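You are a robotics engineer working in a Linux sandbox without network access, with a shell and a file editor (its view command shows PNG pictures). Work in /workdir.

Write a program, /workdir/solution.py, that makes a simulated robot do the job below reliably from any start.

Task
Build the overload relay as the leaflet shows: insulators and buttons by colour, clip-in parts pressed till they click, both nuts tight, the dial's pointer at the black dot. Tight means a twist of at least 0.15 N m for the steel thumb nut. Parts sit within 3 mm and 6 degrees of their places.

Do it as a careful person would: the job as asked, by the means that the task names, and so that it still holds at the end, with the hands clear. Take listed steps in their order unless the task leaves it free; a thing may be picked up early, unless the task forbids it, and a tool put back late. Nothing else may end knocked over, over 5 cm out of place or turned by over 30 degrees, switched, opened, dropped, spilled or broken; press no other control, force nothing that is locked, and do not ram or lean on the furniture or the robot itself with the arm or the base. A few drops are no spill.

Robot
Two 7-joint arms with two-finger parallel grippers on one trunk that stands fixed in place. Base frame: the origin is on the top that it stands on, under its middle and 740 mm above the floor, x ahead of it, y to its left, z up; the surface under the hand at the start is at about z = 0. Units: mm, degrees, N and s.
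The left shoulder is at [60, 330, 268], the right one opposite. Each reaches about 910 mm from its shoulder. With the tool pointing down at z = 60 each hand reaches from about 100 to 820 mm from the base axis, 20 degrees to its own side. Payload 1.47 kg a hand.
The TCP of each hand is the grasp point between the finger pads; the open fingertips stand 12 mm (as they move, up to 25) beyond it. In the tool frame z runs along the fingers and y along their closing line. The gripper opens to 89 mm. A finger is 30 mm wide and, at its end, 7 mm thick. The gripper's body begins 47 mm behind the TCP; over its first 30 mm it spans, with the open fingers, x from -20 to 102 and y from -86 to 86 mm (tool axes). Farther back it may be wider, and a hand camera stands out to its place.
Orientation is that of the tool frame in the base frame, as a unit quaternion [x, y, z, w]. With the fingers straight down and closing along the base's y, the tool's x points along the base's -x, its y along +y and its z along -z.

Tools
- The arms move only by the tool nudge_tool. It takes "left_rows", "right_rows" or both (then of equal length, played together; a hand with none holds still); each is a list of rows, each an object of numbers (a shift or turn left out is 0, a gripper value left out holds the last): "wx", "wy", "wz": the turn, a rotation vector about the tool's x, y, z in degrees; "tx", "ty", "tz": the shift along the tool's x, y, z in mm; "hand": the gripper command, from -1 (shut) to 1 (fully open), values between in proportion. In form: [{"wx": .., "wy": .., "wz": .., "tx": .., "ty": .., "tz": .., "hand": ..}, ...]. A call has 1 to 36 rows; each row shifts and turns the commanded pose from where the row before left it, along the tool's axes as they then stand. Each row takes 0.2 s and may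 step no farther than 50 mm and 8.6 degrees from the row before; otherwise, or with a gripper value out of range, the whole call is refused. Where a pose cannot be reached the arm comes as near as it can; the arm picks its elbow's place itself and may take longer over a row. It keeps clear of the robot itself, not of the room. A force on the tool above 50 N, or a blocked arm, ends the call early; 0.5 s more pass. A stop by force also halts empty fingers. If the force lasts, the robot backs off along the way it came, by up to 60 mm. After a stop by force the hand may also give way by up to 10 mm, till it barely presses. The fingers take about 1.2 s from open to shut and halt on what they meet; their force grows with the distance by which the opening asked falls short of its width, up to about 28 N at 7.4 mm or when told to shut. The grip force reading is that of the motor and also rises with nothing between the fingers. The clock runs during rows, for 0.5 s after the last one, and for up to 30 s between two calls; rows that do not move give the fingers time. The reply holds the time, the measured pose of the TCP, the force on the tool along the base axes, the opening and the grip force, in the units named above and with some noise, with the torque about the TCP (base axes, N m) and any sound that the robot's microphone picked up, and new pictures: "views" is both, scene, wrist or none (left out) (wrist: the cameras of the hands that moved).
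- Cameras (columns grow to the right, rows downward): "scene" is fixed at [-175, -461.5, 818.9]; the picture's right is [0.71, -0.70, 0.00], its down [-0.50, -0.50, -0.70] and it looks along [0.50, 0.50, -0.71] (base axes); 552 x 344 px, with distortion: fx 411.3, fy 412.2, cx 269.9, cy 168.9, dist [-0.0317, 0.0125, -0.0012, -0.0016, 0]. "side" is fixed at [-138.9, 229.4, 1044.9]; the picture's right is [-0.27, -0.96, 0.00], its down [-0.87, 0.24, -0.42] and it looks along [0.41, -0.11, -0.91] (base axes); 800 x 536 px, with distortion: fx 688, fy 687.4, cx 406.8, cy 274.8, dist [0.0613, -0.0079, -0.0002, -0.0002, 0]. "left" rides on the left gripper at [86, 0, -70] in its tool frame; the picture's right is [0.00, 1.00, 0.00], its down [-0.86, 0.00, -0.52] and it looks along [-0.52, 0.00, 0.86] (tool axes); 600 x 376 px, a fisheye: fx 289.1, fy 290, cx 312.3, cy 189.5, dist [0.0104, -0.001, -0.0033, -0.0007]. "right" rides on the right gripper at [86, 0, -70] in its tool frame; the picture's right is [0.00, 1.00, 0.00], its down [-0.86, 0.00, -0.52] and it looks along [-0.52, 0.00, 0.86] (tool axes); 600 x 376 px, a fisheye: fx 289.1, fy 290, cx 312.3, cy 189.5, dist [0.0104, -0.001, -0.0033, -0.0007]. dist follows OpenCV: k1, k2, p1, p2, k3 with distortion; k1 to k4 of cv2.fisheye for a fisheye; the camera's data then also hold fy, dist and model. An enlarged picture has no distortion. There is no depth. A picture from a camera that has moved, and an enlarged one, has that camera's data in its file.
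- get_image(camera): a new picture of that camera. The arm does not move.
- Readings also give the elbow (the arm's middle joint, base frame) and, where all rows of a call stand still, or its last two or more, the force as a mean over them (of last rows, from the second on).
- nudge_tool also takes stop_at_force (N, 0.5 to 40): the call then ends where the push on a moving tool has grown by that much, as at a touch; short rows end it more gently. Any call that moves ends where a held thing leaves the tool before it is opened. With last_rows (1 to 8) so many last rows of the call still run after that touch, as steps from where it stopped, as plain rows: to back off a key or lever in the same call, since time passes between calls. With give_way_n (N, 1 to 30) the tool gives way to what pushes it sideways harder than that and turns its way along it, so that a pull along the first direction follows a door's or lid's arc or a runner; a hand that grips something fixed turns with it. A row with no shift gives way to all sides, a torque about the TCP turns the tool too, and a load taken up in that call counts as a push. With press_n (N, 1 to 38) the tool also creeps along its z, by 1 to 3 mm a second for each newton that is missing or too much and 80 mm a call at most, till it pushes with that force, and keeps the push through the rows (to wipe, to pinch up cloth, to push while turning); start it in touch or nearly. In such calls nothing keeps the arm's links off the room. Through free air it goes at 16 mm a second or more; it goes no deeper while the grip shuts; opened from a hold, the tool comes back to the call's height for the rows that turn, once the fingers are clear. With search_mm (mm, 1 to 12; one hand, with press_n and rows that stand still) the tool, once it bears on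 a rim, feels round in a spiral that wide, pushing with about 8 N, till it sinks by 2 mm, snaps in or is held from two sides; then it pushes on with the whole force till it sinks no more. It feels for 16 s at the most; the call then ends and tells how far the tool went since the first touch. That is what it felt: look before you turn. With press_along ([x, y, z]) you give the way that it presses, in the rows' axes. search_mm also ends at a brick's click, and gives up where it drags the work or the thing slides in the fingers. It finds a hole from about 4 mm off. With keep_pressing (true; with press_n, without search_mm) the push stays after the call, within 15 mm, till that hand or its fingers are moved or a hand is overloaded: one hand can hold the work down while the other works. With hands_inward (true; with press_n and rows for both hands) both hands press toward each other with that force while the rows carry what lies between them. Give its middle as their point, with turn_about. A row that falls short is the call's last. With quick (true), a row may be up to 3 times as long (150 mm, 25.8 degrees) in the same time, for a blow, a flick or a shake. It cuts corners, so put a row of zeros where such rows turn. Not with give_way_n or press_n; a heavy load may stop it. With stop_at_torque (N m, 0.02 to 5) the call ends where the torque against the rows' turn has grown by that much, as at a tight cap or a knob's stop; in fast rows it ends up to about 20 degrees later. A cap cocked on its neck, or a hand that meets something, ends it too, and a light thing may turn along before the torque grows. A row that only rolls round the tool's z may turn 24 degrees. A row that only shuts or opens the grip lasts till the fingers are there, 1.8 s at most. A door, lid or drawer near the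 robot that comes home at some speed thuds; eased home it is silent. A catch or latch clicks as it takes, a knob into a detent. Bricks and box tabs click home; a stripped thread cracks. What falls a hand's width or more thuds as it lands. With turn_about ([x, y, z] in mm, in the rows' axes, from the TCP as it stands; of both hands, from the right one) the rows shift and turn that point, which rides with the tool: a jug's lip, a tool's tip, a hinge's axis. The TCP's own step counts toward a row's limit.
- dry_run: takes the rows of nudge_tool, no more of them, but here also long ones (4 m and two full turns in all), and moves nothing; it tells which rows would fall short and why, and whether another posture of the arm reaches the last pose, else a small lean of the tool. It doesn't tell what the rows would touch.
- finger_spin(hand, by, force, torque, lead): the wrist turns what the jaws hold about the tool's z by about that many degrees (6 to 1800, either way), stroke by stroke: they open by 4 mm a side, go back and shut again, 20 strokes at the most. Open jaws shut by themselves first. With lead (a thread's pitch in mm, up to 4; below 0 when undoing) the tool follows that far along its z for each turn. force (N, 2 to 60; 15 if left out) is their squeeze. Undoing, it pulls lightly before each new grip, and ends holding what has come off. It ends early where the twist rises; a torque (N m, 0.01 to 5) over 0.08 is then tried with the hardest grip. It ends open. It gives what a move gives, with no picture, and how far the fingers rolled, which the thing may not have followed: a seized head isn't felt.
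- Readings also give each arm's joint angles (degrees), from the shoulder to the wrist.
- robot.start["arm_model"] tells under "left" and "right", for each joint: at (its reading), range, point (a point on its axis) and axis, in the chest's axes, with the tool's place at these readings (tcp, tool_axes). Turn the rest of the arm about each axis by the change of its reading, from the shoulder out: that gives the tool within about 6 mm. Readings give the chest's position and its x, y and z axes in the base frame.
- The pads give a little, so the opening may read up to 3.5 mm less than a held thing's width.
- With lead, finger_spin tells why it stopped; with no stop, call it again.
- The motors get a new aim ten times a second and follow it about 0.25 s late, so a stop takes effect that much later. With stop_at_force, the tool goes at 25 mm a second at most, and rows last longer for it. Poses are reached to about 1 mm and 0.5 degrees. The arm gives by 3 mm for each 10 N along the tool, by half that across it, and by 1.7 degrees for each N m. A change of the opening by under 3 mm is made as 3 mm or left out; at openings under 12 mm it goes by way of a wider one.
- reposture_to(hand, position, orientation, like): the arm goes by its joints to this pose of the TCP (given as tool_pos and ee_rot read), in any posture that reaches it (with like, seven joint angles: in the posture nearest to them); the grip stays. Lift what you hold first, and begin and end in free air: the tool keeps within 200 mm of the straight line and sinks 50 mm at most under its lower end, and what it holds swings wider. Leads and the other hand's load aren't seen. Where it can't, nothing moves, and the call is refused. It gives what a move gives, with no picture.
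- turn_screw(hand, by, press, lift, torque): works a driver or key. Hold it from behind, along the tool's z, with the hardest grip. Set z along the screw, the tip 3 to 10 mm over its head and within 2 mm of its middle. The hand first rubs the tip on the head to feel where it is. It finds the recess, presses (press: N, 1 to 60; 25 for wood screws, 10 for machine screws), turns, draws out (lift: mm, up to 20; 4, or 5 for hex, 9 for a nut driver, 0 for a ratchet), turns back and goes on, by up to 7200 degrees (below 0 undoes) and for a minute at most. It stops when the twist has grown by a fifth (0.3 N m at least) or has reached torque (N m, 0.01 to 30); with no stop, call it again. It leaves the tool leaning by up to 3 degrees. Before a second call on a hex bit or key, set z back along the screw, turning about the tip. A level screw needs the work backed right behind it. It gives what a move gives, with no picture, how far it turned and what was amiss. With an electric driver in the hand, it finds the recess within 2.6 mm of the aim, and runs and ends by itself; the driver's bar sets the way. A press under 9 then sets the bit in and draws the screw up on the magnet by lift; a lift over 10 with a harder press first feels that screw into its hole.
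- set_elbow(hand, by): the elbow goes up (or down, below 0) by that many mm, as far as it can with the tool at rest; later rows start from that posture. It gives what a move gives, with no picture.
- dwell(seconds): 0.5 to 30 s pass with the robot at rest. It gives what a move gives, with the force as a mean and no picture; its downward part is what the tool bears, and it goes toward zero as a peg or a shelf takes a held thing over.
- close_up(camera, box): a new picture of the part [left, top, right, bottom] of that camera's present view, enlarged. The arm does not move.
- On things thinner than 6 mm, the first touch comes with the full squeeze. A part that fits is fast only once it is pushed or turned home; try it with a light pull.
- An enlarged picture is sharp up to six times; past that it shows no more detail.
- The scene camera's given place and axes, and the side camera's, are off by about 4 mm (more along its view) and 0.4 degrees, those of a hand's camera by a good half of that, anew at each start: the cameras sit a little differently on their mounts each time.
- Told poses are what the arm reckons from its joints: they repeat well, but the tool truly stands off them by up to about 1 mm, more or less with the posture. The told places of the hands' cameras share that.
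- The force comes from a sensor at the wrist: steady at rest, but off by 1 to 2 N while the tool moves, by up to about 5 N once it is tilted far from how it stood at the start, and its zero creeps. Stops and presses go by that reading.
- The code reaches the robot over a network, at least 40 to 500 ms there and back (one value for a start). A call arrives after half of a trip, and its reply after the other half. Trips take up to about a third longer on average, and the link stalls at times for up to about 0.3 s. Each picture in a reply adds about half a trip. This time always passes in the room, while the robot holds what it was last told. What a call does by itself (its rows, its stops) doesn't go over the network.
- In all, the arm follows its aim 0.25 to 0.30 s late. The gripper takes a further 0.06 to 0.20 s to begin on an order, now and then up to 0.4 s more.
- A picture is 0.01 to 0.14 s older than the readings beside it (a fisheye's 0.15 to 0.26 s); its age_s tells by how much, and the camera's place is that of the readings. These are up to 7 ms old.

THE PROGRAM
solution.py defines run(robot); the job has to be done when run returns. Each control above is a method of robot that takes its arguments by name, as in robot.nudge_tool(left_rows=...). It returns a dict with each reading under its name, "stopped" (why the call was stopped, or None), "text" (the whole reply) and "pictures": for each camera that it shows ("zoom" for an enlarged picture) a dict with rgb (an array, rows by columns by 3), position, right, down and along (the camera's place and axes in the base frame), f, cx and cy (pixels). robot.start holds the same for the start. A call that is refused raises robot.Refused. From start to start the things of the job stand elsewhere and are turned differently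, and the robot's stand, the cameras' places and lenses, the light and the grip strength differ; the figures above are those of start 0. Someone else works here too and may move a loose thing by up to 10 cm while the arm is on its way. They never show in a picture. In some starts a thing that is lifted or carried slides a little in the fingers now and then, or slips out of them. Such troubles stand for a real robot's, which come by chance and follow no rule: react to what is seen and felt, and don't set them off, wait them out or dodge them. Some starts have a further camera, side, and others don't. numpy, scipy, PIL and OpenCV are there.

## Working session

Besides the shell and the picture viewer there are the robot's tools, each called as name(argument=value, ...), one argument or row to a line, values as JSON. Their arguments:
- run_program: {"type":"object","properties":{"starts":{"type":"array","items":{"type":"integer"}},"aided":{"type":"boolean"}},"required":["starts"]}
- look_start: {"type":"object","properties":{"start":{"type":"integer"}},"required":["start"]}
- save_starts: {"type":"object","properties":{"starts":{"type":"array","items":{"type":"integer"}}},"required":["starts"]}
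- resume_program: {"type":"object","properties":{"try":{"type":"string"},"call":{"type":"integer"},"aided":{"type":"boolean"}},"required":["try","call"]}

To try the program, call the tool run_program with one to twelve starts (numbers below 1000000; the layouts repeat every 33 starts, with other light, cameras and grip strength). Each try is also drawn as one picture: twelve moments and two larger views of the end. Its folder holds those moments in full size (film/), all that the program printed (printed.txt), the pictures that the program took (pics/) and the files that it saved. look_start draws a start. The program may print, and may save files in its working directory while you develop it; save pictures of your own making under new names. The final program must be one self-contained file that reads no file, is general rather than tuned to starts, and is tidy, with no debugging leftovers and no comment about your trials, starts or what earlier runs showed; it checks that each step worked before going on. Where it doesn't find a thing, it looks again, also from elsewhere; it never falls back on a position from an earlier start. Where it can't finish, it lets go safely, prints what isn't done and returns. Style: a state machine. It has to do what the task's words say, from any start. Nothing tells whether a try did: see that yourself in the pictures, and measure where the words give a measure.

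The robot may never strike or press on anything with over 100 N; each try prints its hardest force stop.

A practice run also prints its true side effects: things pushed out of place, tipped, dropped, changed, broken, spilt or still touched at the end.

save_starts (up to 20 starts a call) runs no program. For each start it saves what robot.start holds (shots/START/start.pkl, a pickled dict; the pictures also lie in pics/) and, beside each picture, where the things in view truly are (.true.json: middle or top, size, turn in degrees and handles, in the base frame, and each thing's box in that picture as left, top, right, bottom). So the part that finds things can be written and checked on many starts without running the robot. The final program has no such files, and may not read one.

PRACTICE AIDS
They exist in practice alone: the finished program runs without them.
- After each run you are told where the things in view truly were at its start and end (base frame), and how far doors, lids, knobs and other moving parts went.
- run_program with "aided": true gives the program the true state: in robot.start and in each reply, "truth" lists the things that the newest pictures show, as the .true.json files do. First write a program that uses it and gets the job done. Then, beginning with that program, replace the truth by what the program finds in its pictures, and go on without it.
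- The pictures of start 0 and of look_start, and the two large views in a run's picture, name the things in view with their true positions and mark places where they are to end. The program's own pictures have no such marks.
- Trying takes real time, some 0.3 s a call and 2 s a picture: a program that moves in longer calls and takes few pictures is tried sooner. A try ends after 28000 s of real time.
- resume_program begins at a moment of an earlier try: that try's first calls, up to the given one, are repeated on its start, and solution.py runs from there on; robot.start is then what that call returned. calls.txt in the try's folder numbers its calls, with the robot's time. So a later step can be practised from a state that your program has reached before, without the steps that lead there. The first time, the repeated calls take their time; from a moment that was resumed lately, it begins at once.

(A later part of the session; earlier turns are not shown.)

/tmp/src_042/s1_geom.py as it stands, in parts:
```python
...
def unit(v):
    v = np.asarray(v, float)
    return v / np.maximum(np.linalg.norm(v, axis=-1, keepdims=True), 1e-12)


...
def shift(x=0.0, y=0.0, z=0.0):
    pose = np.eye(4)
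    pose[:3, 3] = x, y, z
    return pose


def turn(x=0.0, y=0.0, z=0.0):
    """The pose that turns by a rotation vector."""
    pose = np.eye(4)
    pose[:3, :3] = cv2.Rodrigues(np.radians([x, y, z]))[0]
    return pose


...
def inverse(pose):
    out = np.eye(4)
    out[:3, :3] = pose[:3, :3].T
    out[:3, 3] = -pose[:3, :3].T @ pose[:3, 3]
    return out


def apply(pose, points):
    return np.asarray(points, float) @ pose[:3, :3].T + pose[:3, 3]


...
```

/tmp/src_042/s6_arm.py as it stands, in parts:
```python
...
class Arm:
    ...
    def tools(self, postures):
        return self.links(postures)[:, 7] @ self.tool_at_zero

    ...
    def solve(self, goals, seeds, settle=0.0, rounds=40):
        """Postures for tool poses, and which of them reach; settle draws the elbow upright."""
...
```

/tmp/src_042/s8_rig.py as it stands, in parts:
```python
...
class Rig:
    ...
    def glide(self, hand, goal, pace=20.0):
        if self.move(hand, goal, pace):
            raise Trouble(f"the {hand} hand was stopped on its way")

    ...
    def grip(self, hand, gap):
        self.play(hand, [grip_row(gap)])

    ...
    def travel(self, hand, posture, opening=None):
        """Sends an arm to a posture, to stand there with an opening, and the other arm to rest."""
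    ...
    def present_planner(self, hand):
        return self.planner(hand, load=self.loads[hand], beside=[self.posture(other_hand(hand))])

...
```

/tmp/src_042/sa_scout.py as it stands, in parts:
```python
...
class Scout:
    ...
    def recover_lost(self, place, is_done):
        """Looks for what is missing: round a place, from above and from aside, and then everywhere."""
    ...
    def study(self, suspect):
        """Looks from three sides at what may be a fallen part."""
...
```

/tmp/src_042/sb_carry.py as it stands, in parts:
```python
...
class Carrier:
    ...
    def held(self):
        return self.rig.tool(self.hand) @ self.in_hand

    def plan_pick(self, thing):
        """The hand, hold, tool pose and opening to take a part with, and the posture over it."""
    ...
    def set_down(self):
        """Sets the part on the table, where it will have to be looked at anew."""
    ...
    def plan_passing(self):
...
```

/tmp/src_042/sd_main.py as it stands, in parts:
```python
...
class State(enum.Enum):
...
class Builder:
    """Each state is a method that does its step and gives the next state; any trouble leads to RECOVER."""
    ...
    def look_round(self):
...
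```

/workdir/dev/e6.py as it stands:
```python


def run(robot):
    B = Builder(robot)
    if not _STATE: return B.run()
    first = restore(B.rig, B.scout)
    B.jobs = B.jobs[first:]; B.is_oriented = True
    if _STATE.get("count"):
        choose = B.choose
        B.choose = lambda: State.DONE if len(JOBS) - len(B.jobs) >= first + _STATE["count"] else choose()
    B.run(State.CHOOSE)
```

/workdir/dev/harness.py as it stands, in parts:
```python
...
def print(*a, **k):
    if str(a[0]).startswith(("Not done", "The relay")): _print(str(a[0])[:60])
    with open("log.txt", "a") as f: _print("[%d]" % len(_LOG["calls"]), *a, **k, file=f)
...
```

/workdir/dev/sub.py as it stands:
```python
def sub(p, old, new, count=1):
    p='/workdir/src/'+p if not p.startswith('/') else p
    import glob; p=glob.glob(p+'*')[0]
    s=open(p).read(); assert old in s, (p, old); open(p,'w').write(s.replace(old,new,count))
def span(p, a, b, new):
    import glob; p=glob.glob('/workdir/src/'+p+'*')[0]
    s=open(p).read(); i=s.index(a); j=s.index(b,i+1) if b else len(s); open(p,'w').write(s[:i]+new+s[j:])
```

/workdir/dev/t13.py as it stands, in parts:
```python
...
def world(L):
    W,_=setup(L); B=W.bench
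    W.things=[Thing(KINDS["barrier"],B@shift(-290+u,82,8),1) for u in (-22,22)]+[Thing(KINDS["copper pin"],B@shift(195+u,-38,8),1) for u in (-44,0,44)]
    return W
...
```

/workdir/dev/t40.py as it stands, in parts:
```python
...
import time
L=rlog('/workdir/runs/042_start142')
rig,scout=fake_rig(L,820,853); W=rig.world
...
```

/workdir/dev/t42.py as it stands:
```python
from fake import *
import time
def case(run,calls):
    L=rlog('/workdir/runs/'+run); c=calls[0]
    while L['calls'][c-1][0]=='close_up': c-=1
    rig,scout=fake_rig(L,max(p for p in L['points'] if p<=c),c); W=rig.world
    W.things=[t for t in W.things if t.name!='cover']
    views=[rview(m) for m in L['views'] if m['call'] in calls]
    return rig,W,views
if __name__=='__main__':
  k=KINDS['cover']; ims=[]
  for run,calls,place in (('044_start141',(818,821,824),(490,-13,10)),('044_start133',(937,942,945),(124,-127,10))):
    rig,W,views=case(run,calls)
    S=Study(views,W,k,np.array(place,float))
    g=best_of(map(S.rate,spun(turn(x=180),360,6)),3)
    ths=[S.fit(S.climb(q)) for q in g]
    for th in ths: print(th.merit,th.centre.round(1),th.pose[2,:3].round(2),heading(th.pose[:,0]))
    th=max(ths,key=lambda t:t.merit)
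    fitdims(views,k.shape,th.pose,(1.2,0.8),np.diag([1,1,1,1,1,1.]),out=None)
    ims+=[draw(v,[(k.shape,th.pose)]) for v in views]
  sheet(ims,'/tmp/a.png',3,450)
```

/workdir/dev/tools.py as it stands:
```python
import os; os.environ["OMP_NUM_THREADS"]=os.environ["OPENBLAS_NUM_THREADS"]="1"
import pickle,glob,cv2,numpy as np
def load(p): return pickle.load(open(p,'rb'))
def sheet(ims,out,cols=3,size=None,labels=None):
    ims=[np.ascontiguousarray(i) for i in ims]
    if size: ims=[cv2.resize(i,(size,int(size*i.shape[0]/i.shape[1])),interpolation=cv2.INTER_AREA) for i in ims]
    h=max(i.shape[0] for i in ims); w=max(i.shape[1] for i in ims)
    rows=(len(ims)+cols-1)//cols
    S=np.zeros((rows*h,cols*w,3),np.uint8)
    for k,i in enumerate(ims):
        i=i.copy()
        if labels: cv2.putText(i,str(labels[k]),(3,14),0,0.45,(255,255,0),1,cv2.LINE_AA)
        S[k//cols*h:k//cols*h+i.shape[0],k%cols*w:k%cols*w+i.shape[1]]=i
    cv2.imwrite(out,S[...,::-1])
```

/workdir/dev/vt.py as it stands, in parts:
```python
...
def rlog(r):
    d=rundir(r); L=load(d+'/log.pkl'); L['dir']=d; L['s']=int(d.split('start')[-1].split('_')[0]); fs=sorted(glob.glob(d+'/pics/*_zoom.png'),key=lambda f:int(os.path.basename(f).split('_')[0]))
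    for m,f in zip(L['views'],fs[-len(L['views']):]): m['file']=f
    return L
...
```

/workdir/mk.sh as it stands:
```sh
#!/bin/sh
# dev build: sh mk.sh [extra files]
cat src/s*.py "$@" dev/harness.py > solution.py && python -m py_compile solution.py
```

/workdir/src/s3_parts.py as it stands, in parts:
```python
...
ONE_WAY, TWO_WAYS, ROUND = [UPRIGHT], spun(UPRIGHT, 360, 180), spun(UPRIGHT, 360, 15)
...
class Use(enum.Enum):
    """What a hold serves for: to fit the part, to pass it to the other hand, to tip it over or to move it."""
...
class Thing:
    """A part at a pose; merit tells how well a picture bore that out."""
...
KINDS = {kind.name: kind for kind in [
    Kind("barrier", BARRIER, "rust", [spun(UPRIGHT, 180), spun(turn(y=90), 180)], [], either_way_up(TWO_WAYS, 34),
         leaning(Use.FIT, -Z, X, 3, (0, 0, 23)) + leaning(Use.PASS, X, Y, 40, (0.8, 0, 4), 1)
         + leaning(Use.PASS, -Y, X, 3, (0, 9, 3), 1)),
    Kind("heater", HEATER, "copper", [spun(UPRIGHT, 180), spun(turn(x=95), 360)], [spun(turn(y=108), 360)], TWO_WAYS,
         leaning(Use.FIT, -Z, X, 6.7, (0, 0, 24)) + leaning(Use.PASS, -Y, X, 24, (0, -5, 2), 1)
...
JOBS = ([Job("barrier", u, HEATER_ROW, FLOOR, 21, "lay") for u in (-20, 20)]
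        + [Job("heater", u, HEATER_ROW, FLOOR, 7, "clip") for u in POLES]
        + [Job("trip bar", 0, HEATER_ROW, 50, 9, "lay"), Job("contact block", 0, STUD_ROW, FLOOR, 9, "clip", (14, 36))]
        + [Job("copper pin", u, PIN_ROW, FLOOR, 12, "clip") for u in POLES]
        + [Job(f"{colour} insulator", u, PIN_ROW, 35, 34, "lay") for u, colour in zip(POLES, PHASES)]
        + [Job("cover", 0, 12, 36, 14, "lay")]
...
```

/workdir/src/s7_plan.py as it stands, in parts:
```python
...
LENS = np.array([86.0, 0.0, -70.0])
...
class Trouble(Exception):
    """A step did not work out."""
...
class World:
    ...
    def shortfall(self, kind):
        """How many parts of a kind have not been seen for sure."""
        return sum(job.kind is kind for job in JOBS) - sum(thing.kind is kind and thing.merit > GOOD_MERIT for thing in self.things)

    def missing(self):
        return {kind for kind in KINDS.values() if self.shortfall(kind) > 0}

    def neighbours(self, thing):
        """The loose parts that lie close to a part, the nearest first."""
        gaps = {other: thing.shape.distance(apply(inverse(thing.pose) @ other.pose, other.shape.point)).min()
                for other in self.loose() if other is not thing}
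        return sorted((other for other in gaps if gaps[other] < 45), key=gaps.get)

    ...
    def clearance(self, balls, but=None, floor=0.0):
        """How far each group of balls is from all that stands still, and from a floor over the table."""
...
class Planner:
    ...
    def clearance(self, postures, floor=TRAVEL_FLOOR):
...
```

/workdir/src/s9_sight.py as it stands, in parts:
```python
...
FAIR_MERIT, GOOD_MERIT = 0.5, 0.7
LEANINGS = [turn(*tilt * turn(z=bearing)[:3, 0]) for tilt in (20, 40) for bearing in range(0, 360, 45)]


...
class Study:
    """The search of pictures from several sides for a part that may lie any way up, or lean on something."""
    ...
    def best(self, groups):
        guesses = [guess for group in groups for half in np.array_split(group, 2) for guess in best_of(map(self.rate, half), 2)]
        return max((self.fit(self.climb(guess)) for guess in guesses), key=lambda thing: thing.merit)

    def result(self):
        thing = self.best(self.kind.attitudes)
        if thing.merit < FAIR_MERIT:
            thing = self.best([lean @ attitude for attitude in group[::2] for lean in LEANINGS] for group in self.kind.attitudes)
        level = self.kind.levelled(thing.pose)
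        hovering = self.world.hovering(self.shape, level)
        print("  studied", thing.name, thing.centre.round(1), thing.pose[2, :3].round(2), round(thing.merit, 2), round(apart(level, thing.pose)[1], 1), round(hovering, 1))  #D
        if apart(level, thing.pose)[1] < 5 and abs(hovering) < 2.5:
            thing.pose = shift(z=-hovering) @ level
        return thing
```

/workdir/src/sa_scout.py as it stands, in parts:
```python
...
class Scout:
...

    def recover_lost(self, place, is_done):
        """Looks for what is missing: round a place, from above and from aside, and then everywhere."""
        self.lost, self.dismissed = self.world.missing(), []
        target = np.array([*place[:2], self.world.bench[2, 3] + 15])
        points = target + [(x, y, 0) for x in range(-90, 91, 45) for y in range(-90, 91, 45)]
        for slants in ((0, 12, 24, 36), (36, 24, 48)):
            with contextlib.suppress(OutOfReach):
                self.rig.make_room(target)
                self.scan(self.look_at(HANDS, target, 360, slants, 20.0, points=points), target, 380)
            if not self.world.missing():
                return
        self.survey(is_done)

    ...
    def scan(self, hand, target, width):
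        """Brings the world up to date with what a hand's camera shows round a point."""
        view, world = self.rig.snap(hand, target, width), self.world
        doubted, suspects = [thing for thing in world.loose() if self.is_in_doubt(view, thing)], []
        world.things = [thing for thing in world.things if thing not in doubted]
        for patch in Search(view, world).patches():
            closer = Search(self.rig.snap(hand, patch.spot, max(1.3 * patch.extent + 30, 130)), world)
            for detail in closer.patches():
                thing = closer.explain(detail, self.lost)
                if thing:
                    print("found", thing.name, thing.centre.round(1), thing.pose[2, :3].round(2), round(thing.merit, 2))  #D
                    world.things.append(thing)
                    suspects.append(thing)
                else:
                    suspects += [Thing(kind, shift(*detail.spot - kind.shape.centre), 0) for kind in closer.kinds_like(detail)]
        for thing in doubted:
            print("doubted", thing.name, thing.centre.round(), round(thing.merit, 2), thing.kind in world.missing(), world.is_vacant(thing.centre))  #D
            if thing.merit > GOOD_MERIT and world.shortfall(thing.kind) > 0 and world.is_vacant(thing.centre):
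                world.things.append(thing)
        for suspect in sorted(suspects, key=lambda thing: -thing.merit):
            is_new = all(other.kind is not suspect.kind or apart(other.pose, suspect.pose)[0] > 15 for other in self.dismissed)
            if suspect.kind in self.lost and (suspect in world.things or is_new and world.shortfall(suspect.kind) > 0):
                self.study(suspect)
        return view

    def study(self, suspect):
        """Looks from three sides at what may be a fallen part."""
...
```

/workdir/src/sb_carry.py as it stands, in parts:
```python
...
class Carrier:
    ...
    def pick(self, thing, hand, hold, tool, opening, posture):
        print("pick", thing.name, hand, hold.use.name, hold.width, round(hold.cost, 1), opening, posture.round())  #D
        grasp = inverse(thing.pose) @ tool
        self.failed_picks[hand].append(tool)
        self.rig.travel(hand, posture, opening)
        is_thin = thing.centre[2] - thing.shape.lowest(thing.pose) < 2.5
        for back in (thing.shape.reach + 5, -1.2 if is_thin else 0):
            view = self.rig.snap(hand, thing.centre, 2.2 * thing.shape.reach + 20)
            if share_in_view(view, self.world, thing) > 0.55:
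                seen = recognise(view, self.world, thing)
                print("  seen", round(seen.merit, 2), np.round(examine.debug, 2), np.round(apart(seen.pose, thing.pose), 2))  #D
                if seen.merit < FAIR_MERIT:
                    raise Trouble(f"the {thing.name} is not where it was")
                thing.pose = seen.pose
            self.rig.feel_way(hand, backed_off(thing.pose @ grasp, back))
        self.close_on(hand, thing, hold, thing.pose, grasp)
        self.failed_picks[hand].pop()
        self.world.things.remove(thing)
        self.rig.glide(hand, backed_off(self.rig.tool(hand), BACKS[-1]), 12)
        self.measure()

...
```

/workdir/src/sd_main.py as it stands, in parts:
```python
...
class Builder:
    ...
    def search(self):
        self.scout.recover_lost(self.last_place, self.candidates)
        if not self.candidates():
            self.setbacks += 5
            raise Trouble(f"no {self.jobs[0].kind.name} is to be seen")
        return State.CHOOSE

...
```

```bash
cd /workdir && PYTHONPATH=dev python - <<'EOF'
from sub import *
sub('s9','''        if thing.merit < FAIR_MERIT:
            thing = self.best([lean @ attitude for attitude in group[::2] for lean in LEANINGS] for group in self.kind.attitudes)
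''','''        if thing.merit < GOOD_MERIT:
            aslant = [[lean @ attitude for attitude in group[::2] for lean in LEANINGS] for group in self.kind.laid]
            thing = max(thing, self.best(aslant), key=lambda thing: thing.merit)
''')
sub('sa','''    def recover_lost(self, place, is_done):
        """Looks for what is missing: round a place, from above and from aside, and then everywhere."""
        self.lost, self.dismissed = self.world.missing(), []
''','''    def recover_lost(self, kinds, place, is_done):
        """Looks for what is missing of some kinds: round a place, from above and from aside, and then everywhere."""
        self.lost, self.dismissed = self.world.missing() & kinds, []
''')
sub('sa','''            if not self.world.missing():
                return
        self.survey''','''            if not self.world.missing() & kinds:
                return
        self.survey''')
sub('sd','''        self.scout.recover_lost(self.last_place, self.candidates)
''','''        kinds = {wanted.kind for wanted in (self.jobs[0], self.thing) if wanted}
        self.scout.recover_lost(kinds, self.last_place, self.candidates)
''')
EOF
cd dev; cat > t44.py <<'EOF'
from t42 import *
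k=KINDS['cover']
for run,ends in (('044_start133',(903,)),('042_start142',(860,874))):
    L=rlog('/workdir/runs/'+run); cs=[m['call'] for m in L['views'] if m['by']=='study']
    for e in ends:
        i=cs.index(e); rig,W,views=case(run,cs[i-2:i+1]); t=time.time()
        T=views[0].tool; place=apply(T@inverse(shift(z=-200-k.shape.reach)@turn(y=24)@shift(*-LENS)),np.zeros(3))
        print(e,place.round(),end=' ')
        th=Study(views,W,k,place).result(); print('      ',round(time.time()-t))
EOF
cat > t45.py <<'EOF'
from t42 import *
import warnings
k=KINDS['cover']
print([(h.use.name,h.width,round(h.cost)) for h in k.holds][:40], len(k.holds))
for run,calls,c,yaw in (('044_start141',(818,821,824),(490,-13.5,13.3),-85.7),('044_start133',(937,942,945),(124,-127,15.2),-97.9)):
    rig,W,views=case(run,calls)
    pose=turn(z=yaw)@turn(x=180); pose=shift(*(np.array(c)-apply(pose,k.shape.centre)))@pose
    th=Thing(k,pose); W.things.append(th); car=Carrier(rig); t=time.time()
    hand,hold,tool,opening,posture=car.plan_pick(th)
    print(hand,hold.use,hold.cost,opening,posture.round(),round(time.time()-t))
    W.things.remove(th)
    for hold in [h for h in k.holds if h.use is Use.PASS and h.width==3 and h.tool[1,3]>0]:
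      for roll in TWO_WAYS:
        car.hand,car.thing,car.hold=hand,th,hold; car.grasp=hold.tool@roll; rig.loads[hand]=(k.shape,inverse(car.grasp)); t=time.time()
        try:
            g,tk,h2,gr=car.plan_passing(); print('  ',round(hold.cost),g.round(),tk.round(),round(h2.cost),rig.arms[hand].tools(g[None])[0,:3,3].round(),round(time.time()-t))
        except OutOfReach as e: print('  ',round(hold.cost),e,round(time.time()-t))
EOF
(OMP_NUM_THREADS=1 timeout 500 python t44.py | paste - - > /tmp/o0) & OMP_NUM_THREADS=1 timeout 500 python t45.py 2>&1 | cut -c1-250; wait; cat /tmp/o0
```

```text
/workdir/src/sb_carry.py:133: UserWarning: Optimal rotation is not uniquely or poorly defined for the given sets of vectors.
  tool[:3, :3] = Rotation.align_vectors(lean ** 0.5 * outward - (1 - lean) ** 0.5 * Z, [Z, grasp[:3, 2]])[0].as_matrix()
[('FIT', 26, 0), ('PASS', 3, 1), ('PASS', 29, 1), ('PASS', 3, 1), ('PASS', 29, 1), ('FIT', 26, 4), ('FIT', 26, 4), ('PASS', 3, 5), ('PASS', 3, 5), ('PASS', 29, 5), ('PASS', 29, 5), ('PASS', 3, 5), ('PASS', 3, 5), ('PASS', 29, 5), ('PASS', 29, 5), ('M
left Use.PASS 1.0 17 [ 42.  18.  -0. 114.   0.  48. 136.] 0
   1 [ 18.  -3.   5. 156. 108.  82. -65.] [ -9.   4. -10. 164.  76.  94. 102.] 0 [312. -22. 220.] 0
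   1 [ 18.   2.   5. 156. 108.  83. -69.] [ -9. -22. -12. 168.  75.  95. 124.] 0 [312. -22. 200.] 1
   5 [ -20.   37.   18.  163.  -82.  -81. -110.] [ 18. -21. -10. 167.  97.  81. -57.] 0 [306.  81. 199.] 1
   5 [-20.  37.  18. 163. -82. -81.  70.] [ 18. -21. -10. 167.  97.  81. -57.] 0 [306.  81. 199.] 1
   5 [ 22. -20.   5. 161. 114.  74. -54.] [ -18.   28.   -2.  165. -100.  -89.   77.] 0 [310. -19. 280.] 1
   5 [ 22. -20.   5. 161. 114.  74. 126.] [ -18.   28.   -2.  165. -100.  -89.   77.] 0 [310. -19. 280.] 1
   9 the cover can't be passed to the other hand 2
   9 the cover can't be passed to the other hand 2
   9 [ 21. -19.   5. 160. 113.  74. -54.] [ -19.   28.   -2.  165. -101.  -88.   77.] 4 [318. -18. 281.] 2
   9 [ 21. -18.   5. 160. 113.  74. 126.] [ -19.   28.   -2.  165. -101.  -88.   77.] 4 [318. -18. 281.] 2
   13 the cover can't be passed to the other hand 2
   13 the cover can't be passed to the other hand 2
   13 [-34.  31.  19. 171. -84. -82.  68.] [ 28.   4.  -8. 163. 113.  86. -78.] 4 [312. 133. 221.] 3
   13 [ -34.   31.   19.  171.  -84.  -82. -112.] [ 28.   4.  -8. 163. 113.  86. -78.] 4 [312. 133. 220.] 2
left Use.PASS 1.0 17 [ 87.   6.   0. 130.  -0.  44. -11.] 0
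   1 [ -20.   38.   17.  167.  -88.  -79. -114.] [ 19. -42.  -9. 169.  90.  80. -38.] 0 [258.  78. 199.] 1
   1 [ -19.   31.   17.  169.  -87.  -82. -109.] [ 17.   2. -10. 166.  94.  90. -78.] 0 [258.  78. 220.] 0
   5 [ -20.   37.   18.  163.  -82.  -81. -110.] [ 18. -21. -10. 167.  97.  81. -57.] 0 [306.  81. 199.] 0
   5 [-20.  37.  18. 163. -82. -81.  70.] [ 18. -21. -10. 167.  97.  81. -57.] 0 [306.  81. 200.] 0
   5 [-18.  31.  18. 165. -81. -83.  75.] [ 16.   4.  -9. 163.  99.  89. -77.] 0 [306.  81. 220.] 0
   5 [ -18.   31.   18.  165.  -81.  -83. -105.] [ 16.   4.  -9. 163.  99.  89. -77.] 0 [306.  81. 221.] 0
   9 [ -20.   37.   18.  162.  -82.  -81. -109.] [ 18. -22. -10. 168.  97.  81. -57.] 4 [314.  82. 199.] 2
   9 [-20.  37.  18. 162. -82. -81.  71.] [ 18. -22. -10. 168.  97.  81. -57.] 4 [314.  82. 199.] 2
   9 [-18.  31.  17. 163. -81. -83.  76.] [ 16.   4.  -9. 164.  98.  89. -78.] 4 [314.  82. 220.] 2
   9 [ -18.   31.   17.  163.  -81.  -83. -104.] [ 16.   4.  -9. 164.  98.  89. -78.] 4 [314.  82. 221.] 2
   13 the cover can't be passed to the other hand 2
   13 the cover can't be passed to the other hand 2
   13 the cover can't be passed to the other hand 2
   13 the cover can't be passed to the other hand 2
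903 [ 398. -120.    7.]   studied cover [365.1 -87.2  39.3] [-0.04  0.59 -0.8 ] 0.57 36.5 13.2	       44
860 [359.  62.   8.]   studied cover [362.6  87.4  46. ] [-0.48 -0.    0.88] 0.84 28.7 18.3	       31
874 [365.  80.   8.]   studied cover [363.6  87.   47.5] [-0.48  0.    0.88] 0.82 28.7 19.7	       30
```

```bash
cd /workdir && PYTHONPATH=dev python - <<'EOF'
from sub import *
sub('s9','''            aslant = [[lean @ attitude for attitude in group[::2] for lean in LEANINGS] for group in self.kind.laid]
            thing = max(thing, self.best(aslant), key=lambda thing: thing.merit)
''','''            turned_over = [[thing.pose @ turn(*180 * axis)] for axis in (X, Y, Z)]
            thing = max(thing, self.best(turned_over), key=lambda thing: thing.merit)
''')
sub('s9','''LEANINGS = [turn(*tilt * turn(z=bearing)[:3, 0]) for tilt in (20, 40) for bearing in range(0, 360, 45)]
''','')
sub('sb','''            tool[:3, :3] = Rotation.align_vectors(lean ** 0.5 * outward - (1 - lean) ** 0.5 * Z, [Z, grasp[:3, 2]])[0].as_matrix()
''','''            pointing = lean ** 0.5 * outward - (1 - lean) ** 0.5 * Z
            tool[:3, :3] = Rotation.align_vectors([*pointing, Z], [Z, grasp[:3, 2], X], (1, 1, 1e-3))[0].as_matrix()
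''')
EOF
cat > dev/e10.py <<'EOF'


def run(robot):
    B = Builder(robot); B.look_round()
    rng = np.random.default_rng(int(abs(B.world.bench[0, 3]) * 10))
    for name, count in [("cover", 4), ("trip bar", 2), ("contact block", 2)]:
        B.jobs = [next(j for j in JOBS if j.kind.name == name)]; B.setbacks = 0; B.fitter = None
        left = [count]
        def aim():
            print("REACHED AIM", name, "setbacks", B.setbacks)
            rig, c, fitter = B.rig, B.carrier, B.fitter; h = c.hand
            B.fitter = None; B.setbacks = 8
            if not left[0]:
                c.set_down(); B.world.things[-1].merit = 0.9
                return State.DONE
            left[0] -= 1
            rig.travel(h, fitter.hover)
            pl = rig.present_planner(h)
            for k in range(60):
                d = unit([*rng.normal(size=2), 0]); tool = rig.tool(h)
                goal = shift(*tool[:3, 3] + d * rng.uniform(60, 90) + 70 * Z) @ turn(*np.cross(Z, d) * 30 * (name == "cover")) @ shift(*-tool[:3, 3]) @ tool
                q, ok = rig.arms[h].solve(goal[None], [rig.posture(h)])
                if ok.all() and pl.clearance(q).min() > 8 and d[0] < 0.3: break
            rig.glide(h, goal)
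            print("DROP", name, apply(inverse(B.world.bench), c.held[:3, 3]).round())
            rig.grip(h, c.hold.width + 14); rig.grip(h, 0)
            raise Trouble("dropped on purpose")
        B.aim = aim
        B.run(State.CHOOSE)
EOF
sh mk.sh dev/e10.py; cd dev; sed -i "s/,('042_start142',(860,874))/,/" t44.py; python t44.py
```

```text
903 [ 398. -120.    7.]   studied cover [365.1 -87.2  39.3] [-0.04  0.59 -0.8 ] 0.57 36.5 13.2
       33
```

run_program(
  starts=[142,133,139,141],
  aided=true,
)

```text
start 142: the program ran to its end; ended at 2136 s after 932 calls; force stops 0; side effects: ol contacts was dropped, not set down; ol cover was dropped, not set down; picture: runs/045_start142/film.png
truly, at the start (base frame, mm): red insulator middle [363.0, -64.0, 9.0], turned -124.0 degrees; yellow insulator middle [348.0, -99.0, 9.0], turned -60.0 degrees; blue insulator middle [225.0, 44.0, 3.0], turned 4.0 degrees; red phase barrier middle [355.0, 482.0, 22.0], turned -86.0 degrees; red phase barrier middle [359.0, 438.0, 22.0], turned -86.0 degrees; white trip bar middle [145.0, 235.0, 1.0], turned -51.0 degrees; grey relay cover middle [444.0, -15.0, 17.0], turned 107.0 degrees; bimetal heater middle [335.0, 356.0, 6.0], turned -53.0 degrees; copper pin middle [272.0, 11.0, 32.0], turned -86.0 degrees; bimetal heater middle [163.0, 121.0, 6.0], turned -54.0 degrees; copper pin middle [275.0, -33.0, 32.0], turned -86.0 degrees; bimetal heater middle [56.0, 173.0, 6.0], turned 44.0 degrees; copper pin middle [278.0, -77.0, 32.0], turned -86.0 degrees; grey contact block middle [144.0, 459.0, 9.0], turned -138.0 degrees; steel thumb nut middle [427.0, -155.0, 3.0], turned -172.0 degrees; steel thumb nut middle [380.0, -252.0, 3.0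], turned 146.0 degrees
truly, at the end (base frame, mm): red insulator middle [363.0, -64.0, 9.0], turned -124.0 degrees; yellow insulator middle [348.0, -99.0, 9.0], turned -60.0 degrees; blue insulator middle [214.0, 44.0, 3.0], turned 157.0 degrees; red phase barrier middle [355.0, 482.0, 22.0], turned -86.0 degrees; red phase barrier middle [359.0, 438.0, 22.0], turned -86.0 degrees; white trip bar middle [431.0, 15.0, 1.0], turned 60.0 degrees; grey relay cover middle [223.0, 600.0, 17.0], turned 150.0 degrees; bimetal heater middle [335.0, 356.0, 6.0], turned -53.0 degrees; copper pin middle [271.0, 11.0, 32.0], turned -86.0 degrees; bimetal heater middle [144.0, 117.0, 6.0], turned -79.0 degrees; copper pin middle [275.0, -33.0, 32.0], turned -86.0 degrees; bimetal heater middle [43.0, 174.0, 6.0], turned 2.0 degrees; copper pin middle [278.0, -77.0, 32.0], turned -86.0 degrees; grey contact block middle [471.0, -243.0, 27.0], turned 0.0 degrees; steel thumb nut middle [427.0, -155.0, 3.0], turned -172.0 degrees; steel thumb nut middle [380.0, -252.0, 3.0], turned 146.0 degrees

start 133: the program ran to its end; ended at 1124 s after 584 calls; force stops 0; side effects: ol cover was dropped, not set down; ol contacts was dropped, not set down; picture: runs/045_start133/film.png
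truly, at the start (base frame, mm): red insulator middle [120.0, -226.0, 8.0], turned 72.0 degrees; yellow insulator middle [194.0, -323.0, 8.0], turned -121.0 degrees; blue insulator middle [121.0, -154.0, 8.0], turned -161.0 degrees; red phase barrier middle [379.0, 242.0, 21.0], turned -88.0 degrees; red phase barrier middle [380.0, 198.0, 21.0], turned -88.0 degrees; white trip bar middle [435.0, 89.0, 0.0], turned -56.0 degrees; grey relay cover middle [485.0, -419.0, 16.0], turned -115.0 degrees; bimetal heater middle [166.0, 66.0, 5.0], turned 113.0 degrees; copper pin middle [275.0, -225.0, 31.0], turned -88.0 degrees; bimetal heater middle [410.0, -140.0, 5.0], turned -77.0 degrees; copper pin middle [277.0, -269.0, 31.0], turned -88.0 degrees; bimetal heater middle [121.0, -109.0, 5.0], turned -56.0 degrees; copper pin middle [278.0, -313.0, 31.0], turned -88.0 degrees; grey contact block middle [501.0, 297.0, 8.0], turned 28.0 degrees; steel thumb nut middle [191.0, -475.0, 3.0], turned -131.0 degrees; steel thumb nut middle [365.0, -354.0, 3.0], turned -53.0 degrees
truly, at the end (base frame, mm): red insulator middle [120.0, -226.0, 8.0], turned 72.0 degrees; yellow insulator middle [194.0, -323.0, 8.0], turned -121.0 degrees; blue insulator middle [121.0, -154.0, 8.0], turned -161.0 degrees; red phase barrier middle [379.0, 242.0, 21.0], turned -88.0 degrees; red phase barrier middle [380.0, 198.0, 21.0], turned -88.0 degrees; white trip bar middle [261.0, 126.0, 0.0], turned 90.0 degrees; grey relay cover middle [333.0, 369.0, 16.0], turned 90.0 degrees; bimetal heater middle [166.0, 66.0, 5.0], turned 113.0 degrees; copper pin middle [275.0, -225.0, 31.0], turned -88.0 degrees; bimetal heater middle [410.0, -140.0, 5.0], turned -77.0 degrees; copper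 pin middle [277.0, -269.0, 31.0], turned -88.0 degrees; bimetal heater middle [103.0, -121.0, 5.0], turned -38.0 degrees; copper pin middle [278.0, -312.0, 31.0], turned -88.0 degrees; grey contact block middle [421.0, -450.0, 26.0], turned -60.0 degrees; steel thumb nut middle [191.0, -475.0, 3.0], turned -131.0 degrees; steel thumb nut middle [366.0, -354.0, 3.0], turned -52.0 degrees

start 139: the program ran to its end; ended at 3140 s after 1310 calls; force stops 0; side effects: ol cover was dropped, not set down; ol contacts was dropped, not set down; picture: runs/045_start139/film.png
truly, at the start (base frame, mm): red insulator middle [350.0, -242.0, 5.0], turned 154.0 degrees; yellow insulator middle [116.0, -170.0, 5.0], turned -152.0 degrees; blue insulator middle [193.0, -145.0, 5.0], turned 117.0 degrees; red phase barrier middle [416.0, 323.0, 18.0], turned -91.0 degrees; red phase barrier middle [415.0, 279.0, 18.0], turned -91.0 degrees; white trip bar middle [465.0, -69.0, -3.0], turned -113.0 degrees; grey relay cover middle [509.0, -282.0, 12.0], turned -39.0 degrees; bimetal heater middle [228.0, 45.0, 2.0], turned 26.0 degrees; copper pin middle [287.0, -138.0, 28.0], turned -91.0 degrees; bimetal heater middle [310.0, 303.0, 2.0], turned -17.0 degrees; copper pin middle [286.0, -182.0, 28.0], turned -91.0 degrees; bimetal heater middle [502.0, 210.0, 2.0], turned 22.0 degrees; copper pin middle [286.0, -226.0, 28.0], turned -91.0 degrees; grey contact block middle [334.0, 183.0, 5.0], turned 26.0 degrees; steel thumb nut middle [264.0, -352.0, -1.0], turned 123.0 degrees; steel thumb nut middle [173.0, -326.0, -1.0], turned -137.0 degrees
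truly, at the end (base frame, mm): red insulator middle [350.0, -242.0, 5.0], turned 154.0 degrees; yellow insulator middle [116.0, -170.0, 5.0], turned -152.0 degrees; blue insulator middle [193.0, -145.0, 5.0], turned 117.0 degrees; red phase barrier middle [416.0, 323.0, 18.0], turned -91.0 degrees; red phase barrier middle [415.0, 279.0, 18.0], turned -91.0 degrees; white trip bar middle [477.0, 451.0, -3.0], turned -150.0 degrees; grey relay cover middle [464.0, -269.0, 12.0], turned 150.0 degrees; bimetal heater middle [191.0, 59.0, 2.0], turned 4.0 degrees; copper pin middle [287.0, -138.0, 28.0], turned -91.0 degrees; bimetal heater middle [310.0, 303.0, 2.0], turned -17.0 degrees; copper pin middle [286.0, -182.0, 28.0], turned -91.0 degrees; bimetal heater middle [502.0, 210.0, 2.0], turned 22.0 degrees; copper pin middle [286.0, -226.0, 28.0], turned -91.0 degrees; grey contact block middle [312.0, 193.0, 22.0], turned 150.0 degrees; steel thumb nut middle [264.0, -352.0, -1.0], turned 123.0 degrees; steel thumb nut middle [173.0, -326.0, -1.0], turned -137.0 degrees
Not done: cover
Not done: trip bar

start 141: the program ran to its end; ended at 1520 s after 790 calls; force stops 0; side effects: ol cover was dropped, not set down; ol contacts was dropped, not set down; picture: runs/045_start141/film.png
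truly, at the start (base frame, mm): red insulator middle [438.0, -31.0, 7.0], turned 72.0 degrees; yellow insulator middle [383.0, -190.0, 7.0], turned 121.0 degrees; blue insulator middle [272.0, -54.0, 1.0], turned 13.0 degrees; red phase barrier middle [386.0, 377.0, 20.0], turned -86.0 degrees; red phase barrier middle [389.0, 333.0, 20.0], turned -86.0 degrees; white trip bar middle [191.0, 173.0, -1.0], turned -133.0 degrees; grey relay cover middle [143.0, 9.0, 14.0], turned 13.0 degrees; bimetal heater middle [203.0, 292.0, 4.0], turned 173.0 degrees; copper pin middle [301.0, -94.0, 30.0], turned -86.0 degrees; bimetal heater middle [467.0, 31.0, 4.0], turned -100.0 degrees; copper pin middle [304.0, -138.0, 30.0], turned -86.0 degrees; bimetal heater middle [372.0, 216.0, 4.0], turned 106.0 degrees; copper pin middle [308.0, -182.0, 30.0], turned -86.0 degrees; grey contact block middle [296.0, 444.0, 7.0], turned -118.0 degrees; steel thumb nut middle [192.0, -96.0, 1.0], turned -142.0 degrees; steel thumb nut middle [270.0, -307.0, 1.0], turned -166.0 degrees
truly, at the end (base frame, mm): red insulator middle [438.0, -31.0, 7.0], turned 72.0 degrees; yellow insulator middle [383.0, -190.0, 7.0], turned 121.0 degrees; blue insulator middle [213.0, -46.0, 1.0], turned -14.0 degrees; red phase barrier middle [386.0, 377.0, 20.0], turned -86.0 degrees; red phase barrier middle [389.0, 333.0, 20.0], turned -86.0 degrees; white trip bar middle [166.0, 87.0, -1.0], turned 150.0 degrees; grey relay cover middle [400.0, -356.0, 14.0], turned 60.0 degrees; bimetal heater middle [203.0, 292.0, 4.0], turned 173.0 degrees; copper pin middle [301.0, -94.0, 30.0], turned -86.0 degrees; bimetal heater middle [467.0, 31.0, 4.0], turned -100.0 degrees; copper pin middle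 [304.0, -138.0, 30.0], turned -86.0 degrees; bimetal heater middle [372.0, 216.0, 4.0], turned 106.0 degrees; copper pin middle [308.0, -182.0, 30.0], turned -86.0 degrees; grey contact block middle [294.0, 498.0, 24.0], turned 180.0 degrees; steel thumb nut middle [192.0, -96.0, 1.0], turned -142.0 degrees; steel thumb nut middle [270.0, -307.0, 1.0], turned -166.0 degrees
```

```bash
cd /workdir; for s in 142 133 139 141; do echo == $s; awk '/CHECKPOINT/{p=1} p' runs/045_start$s/log.txt | grep "studied\|pick\|DROP\|pass\|offered\|[A-Z]: \|Not done" | grep -v "on purpose\|text:" | sed 's/\[ *[-0-9]*\. .*\. *[-0-9]*\.\]$//; s/  */ /g; s/contact //' | cut -c1-90 | head -48; done
```

```text
== 142
[87] pick cover right FIT 26 0.0 40 
[105] DROP cover 
[130] studied cover [319.1 67.7 35.7] [-0.26 -0.29 -0.92] 0.32 22.9 18.0
[142] studied cover [319. 69.6 37.4] [ 0.27 0.27 -0.93] 0.38 22.2 19.7
[151] studied cover [317.6 64.3 45.4] [-0.26 0.29 0.92] 0.86 23.0 27.5
[151] pick cover left PASS 29 1.0 43 
[158] PICK: the cover is not where it was
[167] pick cover right PASS 29 1.0 43 
[181] PICK: the fingers did not close on the cover
[189] pick cover left FIT 26 0.0 40 
[209] DROP cover 
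[229] studied cover [ 45.1 139.1 21.3] [-0.12 -0. -0.99] 0.86 6.9 3.7
[229] pick cover right PASS 3 1.0 17 
[253] pass 
[262] offered 27 0.78 [ 0.65 -1.26 0.45] [-0.2 0.2 0.4]
[265] offered 1 0.81 [ 0.07 -0.05 -0.48] [ 0.2 -0. -0. ]
[282] DROP cover 
[312] studied cover [184.4 147.6 46.2] [0.08 1. 0.01] 0.71 4.9 5.9
[312] pick cover right PASS 29 1.0 43 
[330] pass 
[337] offered 27 0.9 [ 3.1 0.22 -0.64] [ 0.4 -0.2 0.4]
[340] offered 1 0.86 [-0.14 0.09 0.03] [-0.1 0. 0. ]
[353] DROP cover 
[376] studied cover [293.7 219.3 56.4] [0.06 0.29 0.95] 0.85 17.5 28.6
[376] pick cover left FIT 26 0.0 40 
[400] pick trip bar right MOVE 20 8.0 34 
[452] studied trip bar [430.7 15.7 1.2] [ 0. -0.01 1. ] 0.98 0.5 -1.0
[452] pick trip bar right FIT 20 0.0 34 
[472] DROP trip bar 
[494] studied trip bar [246.8 53.8 12.6] [-0.08 0.99 -0.14] 0.91 9.4 4.4
[494] pick trip bar right PASS 8 1.0 15.0 
[512] pass 
[519] offered 1 0.99 [ 0.6 -0.47 -0.47] [0. 0.3 0.1]
[522] offered 1 0.94 [-0.05 0.1 0.07] 
[536] DROP trip bar 
[561] studied trip bar [224.8 246.2 12.3] [0. 0.01 1. ] 0.99 0.3 0.0
[561] pick trip bar right MOVE 20.0 8.7 34.0 
[601] studied trip bar [431.2 15.6 1.3] [ 0. -0.01 1. ] 0.97 0.5 -1.0
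[601] pick trip bar right FIT 20 0.0 34 
[623] pick block left PASS 72 9.0 86 
[668] studied block [402.9 615.2 9.4] [0. 1. 0.] 0.93 0.0 -1.0
[668] pick block left PASS 72 1.0 86 
[682] REGRIP: the left arm was stopped on its way
[698] studied block [433.6 611.2 26.8] [ 0. -0. 1.] 0.93 0.1 -1.0
[698] pick block left FIT 24 0.0 38 
[712] DROP block 
[731] studied block [121.4 239.4 9.3] [0. 1. 0.] 0.58 0.1 -1.1
[757] studied block [122.1 239.6 10.3] [-0. 1. 0.01] 0.94 0.3 -0.2
== 133
[64] pick cover right FIT 26 0.0 40 
[81] DROP cover 
[102] studied cover [274. -12.9 41.8] [0.16 0.27 0.95] 0.84 18.0 15.5
[102] pick cover right FIT 26 0.0 40 
[117] DROP cover 
[144] studied cover [ 299.5 -117.7 57.1] [-0.06 0.89 0.44] 0.22 26.5 8.4
[157] studied cover [ 283.5 -109.5 44.3] [-0.07 0.26 0.96] 0.74 15.7 18.0
[157] pick cover left FIT 26 0.0 40 
[170] AIM: the left arm was stopped on its way
[189] studied cover [328.2 -71.5 61.9] [0. 0.25 0.97] 0.7 14.3 35.6
[189] pick cover left FIT 26 0.0 40 
[203] DROP cover 
[234] studied cover [117.9 -65.9 21.3] [-0. 0.22 -0.98] 0.85 12.5 5.2
[234] pick cover right PASS 3 1.0 17 
[257] pass 
[262] offered 1 0.81 [ 0.19 -0.59 1.09] [-0.2 0. 0.1]
[265] offered 27 0.79 [-0.04 -0.16 0.15] [-0. 0. -0.1]
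[282] pick trip bar right FIT 20 0.0 34 
[300] DROP trip bar 
[331] studied trip bar [ 188.4 -143.2 0.3] [ 0. -0. 1.] 0.97 0.2 -0.4
[331] pick trip bar left FIT 20 0.0 34 
[350] DROP trip bar 
[373] studied trip bar [158.1 -85.3 0.6] [ 0. -0.01 1. ] 0.91 0.3 -0.1
[373] pick trip bar left FIT 20 0.0 34 
[393] pick block left PASS 72 1.0 86 
[411] pass 
[417] offered 1 0.84 [-0.49 -0.07 1.21] [0.1 0.2 0.4]
[420] offered 1 0.87 [ 0.53 0.29 -0.2 ] [ 0.2 -0.3 -0. ]
[434] DROP block 
[455] studied block [416.2 147.7 14.2] [0.09 0.99 0.07] 0.92 6.3 5.3
[455] pick block left PASS 72 1.0 86 
[476] pass 
[482] offered 1 0.88 [ 0.91 -0.21 1.2 ] [ 0.1 -0.4 0.2]
[485] offered 1 0.86 [-0.17 0.37 -0.18] [0.2 0.3 0.1]
[500] DROP block 
[522] studied block [ 317.3 -364.9 25.9] [-0. -0. 1.] 0.9 0.0 -0.2
[522] pick block right FIT 24 0.0 38 
[532] PICK: the right hand was stopped on its way
[552] studied block [ 314.6 -364.7 26. ] [-0. 0. 1.] 0.93 0.0 -0.2
[552] pick block right FIT 24 0.0 38 
== 139
[66] pick cover right FIT 26 0.0 40 
[83] DROP cover 
[110] studied cover [246.6 -24.3 25.8] [0. 0.33 0.94] 0.67 19.5 13.6
[110] pick cover left FIT 26 0.0 40 
[125] DROP cover 
[153] studied cover [291. -21.2 38.8] [-0. 0.25 0.97] 0.64 14.3 16.5
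[153] pick cover left FIT 26 0.0 40 
[167] DROP cover 
[201] studied cover [324.3 5.3 40.2] [ 0.03 -0.98 0.19] 0.34 11.2 -4.4
[213] studied cover [228.7 15.9 25.3] [0. 0.33 0.94] 0.85 19.5 13.0
[213] pick cover right FIT 26 0.0 40 
[252] studied cover [ 464.2 -270.4 12.3] [-0. 0. 1.] 0.8 0.1 0.0
[252] pick cover right FIT 26 0.0 40 
[288] studied cover [ 464.1 -269.6 12.6] [-0. -0. 1.] 0.85 0.0 0.3
[288] pick cover right FIT 26 0.0 40 
[327] studied cover [ 463.6 -269.8 12.4] [0. 0. 1.] 0.88 0.1 0.2
[327] pick cover right FIT 26 0.0 40 
[362] studied cover [ 464.4 -269.7 12.4] [0. 0. 1.] 0.83 0.0 0.2
[362] pick cover right FIT 26 0.0 40 
[399] studied cover [ 463.1 -269.9 12.5] [0. 0. 1.] 0.8 0.1 0.2
[399] pick cover right FIT 26 0.0 40 
[442] studied cover [ 463.6 -269.9 12.5] [-0. -0. 1.] 0.82 0.1 0.3
[442] pick cover right FIT 26 0.0 40 
[479] studied cover [ 463.2 -269.8 12.3] [0. 0. 1.] 0.81 0.1 0.1
[479] pick cover right FIT 26 0.0 40 
[500] Not done: cover
[500] pick trip bar left FIT 20 0.0 34 
[539] studied trip bar [476.7 450.7 -2.8] [-0. 0. 1.] 0.83 0.0 0.5
[539] pick trip bar left FIT 20 0.0 34 
[572] studied trip bar [476.8 449.6 -2.7] [-0. 0.02 1. ] 0.78 1.1 0.6
[572] pick trip bar left FIT 20 0.0 34 
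[607] studied trip bar [476.9 450.1 -2.8] [-0. 0.01 1. ] 0.78 0.9 0.5
[607] pick trip bar left FIT 20 0.0 34 
[642] studied trip bar [476.3 449.7 -2.9] [-0. 0. 1.] 0.83 0.0 0.5
[642] pick trip bar left FIT 20 0.0 34 
[679] studied trip bar [477.3 450.1 -3.1] [-0. 0.01 1. ] 0.8 0.7 0.3
[679] pick trip bar left FIT 20 0.0 34 
[715] studied trip bar [476.4 450.3 -2.9] [-0. -0. 1.] 0.87 0.1 0.5
[715] pick trip bar left FIT 20 0.0 34 
[751] studied trip bar [475.6 450.4 -3. ] [-0. 0.01 1. ] 0.79 0.6 0.4
[751] pick trip bar left FIT 20 0.0 34 
[785] studied trip bar [476.6 450.3 -2.8] [-0. 0.01 1. ] 0.79 0.5 0.6
[785] pick trip bar left FIT 20 0.0 34 
[821] studied trip bar [476.3 450.1 -2.9] [-0. 0.01 1. ] 0.86 0.8 0.5
[821] pick trip bar left FIT 20 0.0 34 
[856] studied trip bar [476.5 449.4 -3. ] [-0. -0.01 1. ] 0.91 0.4 0.4
[856] pick trip bar left FIT 20 0.0 34 
[888] studied trip bar [477.5 449.9 -3. ] [-0. 0.01 1. ] 0.8 0.6 0.4
== 141
[58] pick cover right FIT 26 0.0 40 
[74] DROP cover 
[97] studied cover [102.2 20.7 14.3] [ 0. -0. -1.] 0.94 0.1 0.2
[97] pick cover right PASS 3 1.0 17 
[118] pass 
[123] offered 1 0.82 [ 0.3 -0.79 0.04] [-0.2 0.1 -0.1]
[126] offered 1 0.8 [-0.45 0.24 0.29] [-0. 0.1 0. ]
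[143] DROP cover 
[166] studied cover [235.8 30.4 27.6] [-0. 0.33 0.94] 0.81 19.5 13.4
[166] pick cover left FIT 26 0.0 40 
[181] DROP cover 
[199] studied cover [138.3 -13. 14.2] [-0. -0. -1.] 0.95 0.0 0.2
[199] pick cover right PASS 3 1.0 17 
[219] pass 
[224] offered 1 0.86 [-0.25 -0.42 0.14] [-0.1 0.2 0. ]
[227] offered 1 0.81 [ 0.08 -0.05 0.12] [ 0. -0.1 0. ]
[241] DROP cover 
[265] studied cover [297.4 111.4 42.3] [0.18 0.24 0.95] 0.76 17.4 18.1
[265] pick cover right FIT 26 0.0 40 
[285] pick trip bar right FIT 20 0.0 34 
[306] DROP trip bar 
[324] studied trip bar [284.4 -55.6 -1.2] [0. 0.01 1. ] 0.94 0.3 0.1
[324] pick trip bar left MOVE 20.0 12.7 34.0 
[360] studied trip bar [ 421.6 -115. -1.2] [-0. -0. 1.] 0.99 0.1 0.2
[360] pick trip bar left FIT 20 0.0 34 
[374] DROP trip bar 
[392] studied trip bar [202.2 112.7 4.9] [0. 1. 0.] 0.94 0.1 0.3
[392] pick trip bar right PASS 8 1.0 22 
[412] pass 
[418] offered 1 1.0 [-0.6 -0.65 0.83] [-0.2 0.4 -0.3]
[421] offered 1 1.0 [ 0.07 0.1 -0.05] [-0.1 -0.1 0. ]
[442] pick block left PASS 72 1.0 86 
[459] pass 
[465] offered 1 0.82 [-1.02 -0.85 1.21] [-0.1 0.2 0.3]
[468] offered 1 0.86 [-0.15 0.17 -0.43] [ 0.3 0.2 -0. ]
[482] DROP block 
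[552] studied block [289.3 42.5 20.3] [ 0.01 -0.64 -0.77] 0.31 50.3 3.5
[578] studied block [268.7 75.9 27.2] [-0.01 -0.32 0.95] 0.05 18.8 -6.9
[642] SEARCH: no block is to be seen
[663] studied block [276.3 -11.1 37.6] [-0.81 -0.27 -0.52] 0.09 74.6 20.8
[716] studied block [283.5 42.1 51.6] [-0. -0. 1.] 0.92 0.1 17.5
[716] pick block left FIT 24 0.0 38 
[730] DROP block 
[757] studied block [282.2 38.7 51.1] [-0. -0. 1.] 0.9 0.0 17.0
[757] pick block left FIT 24 0.0 38 
```

```bash
cd /workdir && grep "found\|doubted" runs/045_start139/log.txt | awk -F'[][]' '$2>160 && $2<300' | cut -c1-110; grep "found\|doubted\|seen\|gap" runs/045_start142/log.txt | awk -F'[][]' '$2>105 && $2<190' | cut -c1-110; cd dev; python - <<'EOF'
from vt import *
L=rlog('/workdir/runs/045_start139')
m=[m for m in L['views'] if m['call']>255][0]
for n,p in m['things']: print(n,apply(inverse(m['bench'])@p,KINDS[n].shape.centre).round(),end='; ')
EOF
```

```text
[186] found cover [286.6 -12.   44.6] [ 0. -1.  0.] 0.66
[192] doubted heater [209.  51.   2.] 0.95 True True
[239] found cover [ 464.  -270.4   12.4] [ 0. -0.  1.] 0.85
[243] doubted cover [ 463. -270.   12.] 0.5 False False
[276] found cover [ 464.2 -269.3   12.6] [ 0. -0.  1.] 0.87
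[279] doubted cover [ 463. -270.   12.] 0.5 False False
[114] found cover [280.4  95.   47.8] [-0.    1.   -0.03] 0.54
[119] found cover [327.6  74.8  40.2] [-0.    1.   -0.03] 0.51
[119] found cover [369.3 104.1  50.3] [ 0.  1. -0.] 0.54
[158]   seen 0.29 [0.25 0.99 0.94] [2.46 3.54]
[180]   gap 0.0 29
barrier [-312.   82.   25.]; barrier [-268.   82.   25.]; copper pin [151. -38.  35.]; copper pin [195. -38.  35.]; copper pin [239. -38.  35.]; contact block [-170.    2.   12.]; trip bar [ 79. 138.   4.]; red insulator [254.  26.  12.]; blue button [196.  39.   7.]; blue insulator [ 160. -132.   12.]; yellow insulator [ 186. -208.   12.]; heater [-202.  170.    9.]; thumb nut [ 342. -149.    6.]; dial [402. 109.   6.]; red button [371.  59.   7.]; thumb nut [366. -58.   6.]; heater [-290.  -24.    9.]; heater [ -36. -120.    9.]; cover [ 25. -41.  52.]; cover [281. 141.  20.]; 
```

```bash
cd /workdir && PYTHONPATH=dev python - <<'EOF'
from sub import *
sub('s7','''    def neighbours(self, thing):''','''    def weed_out(self):
        """Forgets the doubtful sightings of each kind of which all parts have been seen for sure."""
        self.things = [thing for thing in self.things if thing.merit > GOOD_MERIT or self.shortfall(thing.kind) > 0]

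    def take_away(self, thing):
        thing.merit = 1.0
        self.weed_out()
        self.things.remove(thing)

    def neighbours(self, thing):''')
sub('sb','        self.world.things.remove(thing)\n','        self.world.take_away(thing)\n')
sub('sa','''                self.study(suspect)
        return view
''','''                self.study(suspect)
            world.weed_out()
        return view
''')
EOF
sh mk.sh dev/e6.py
```

```text
(no output)
```

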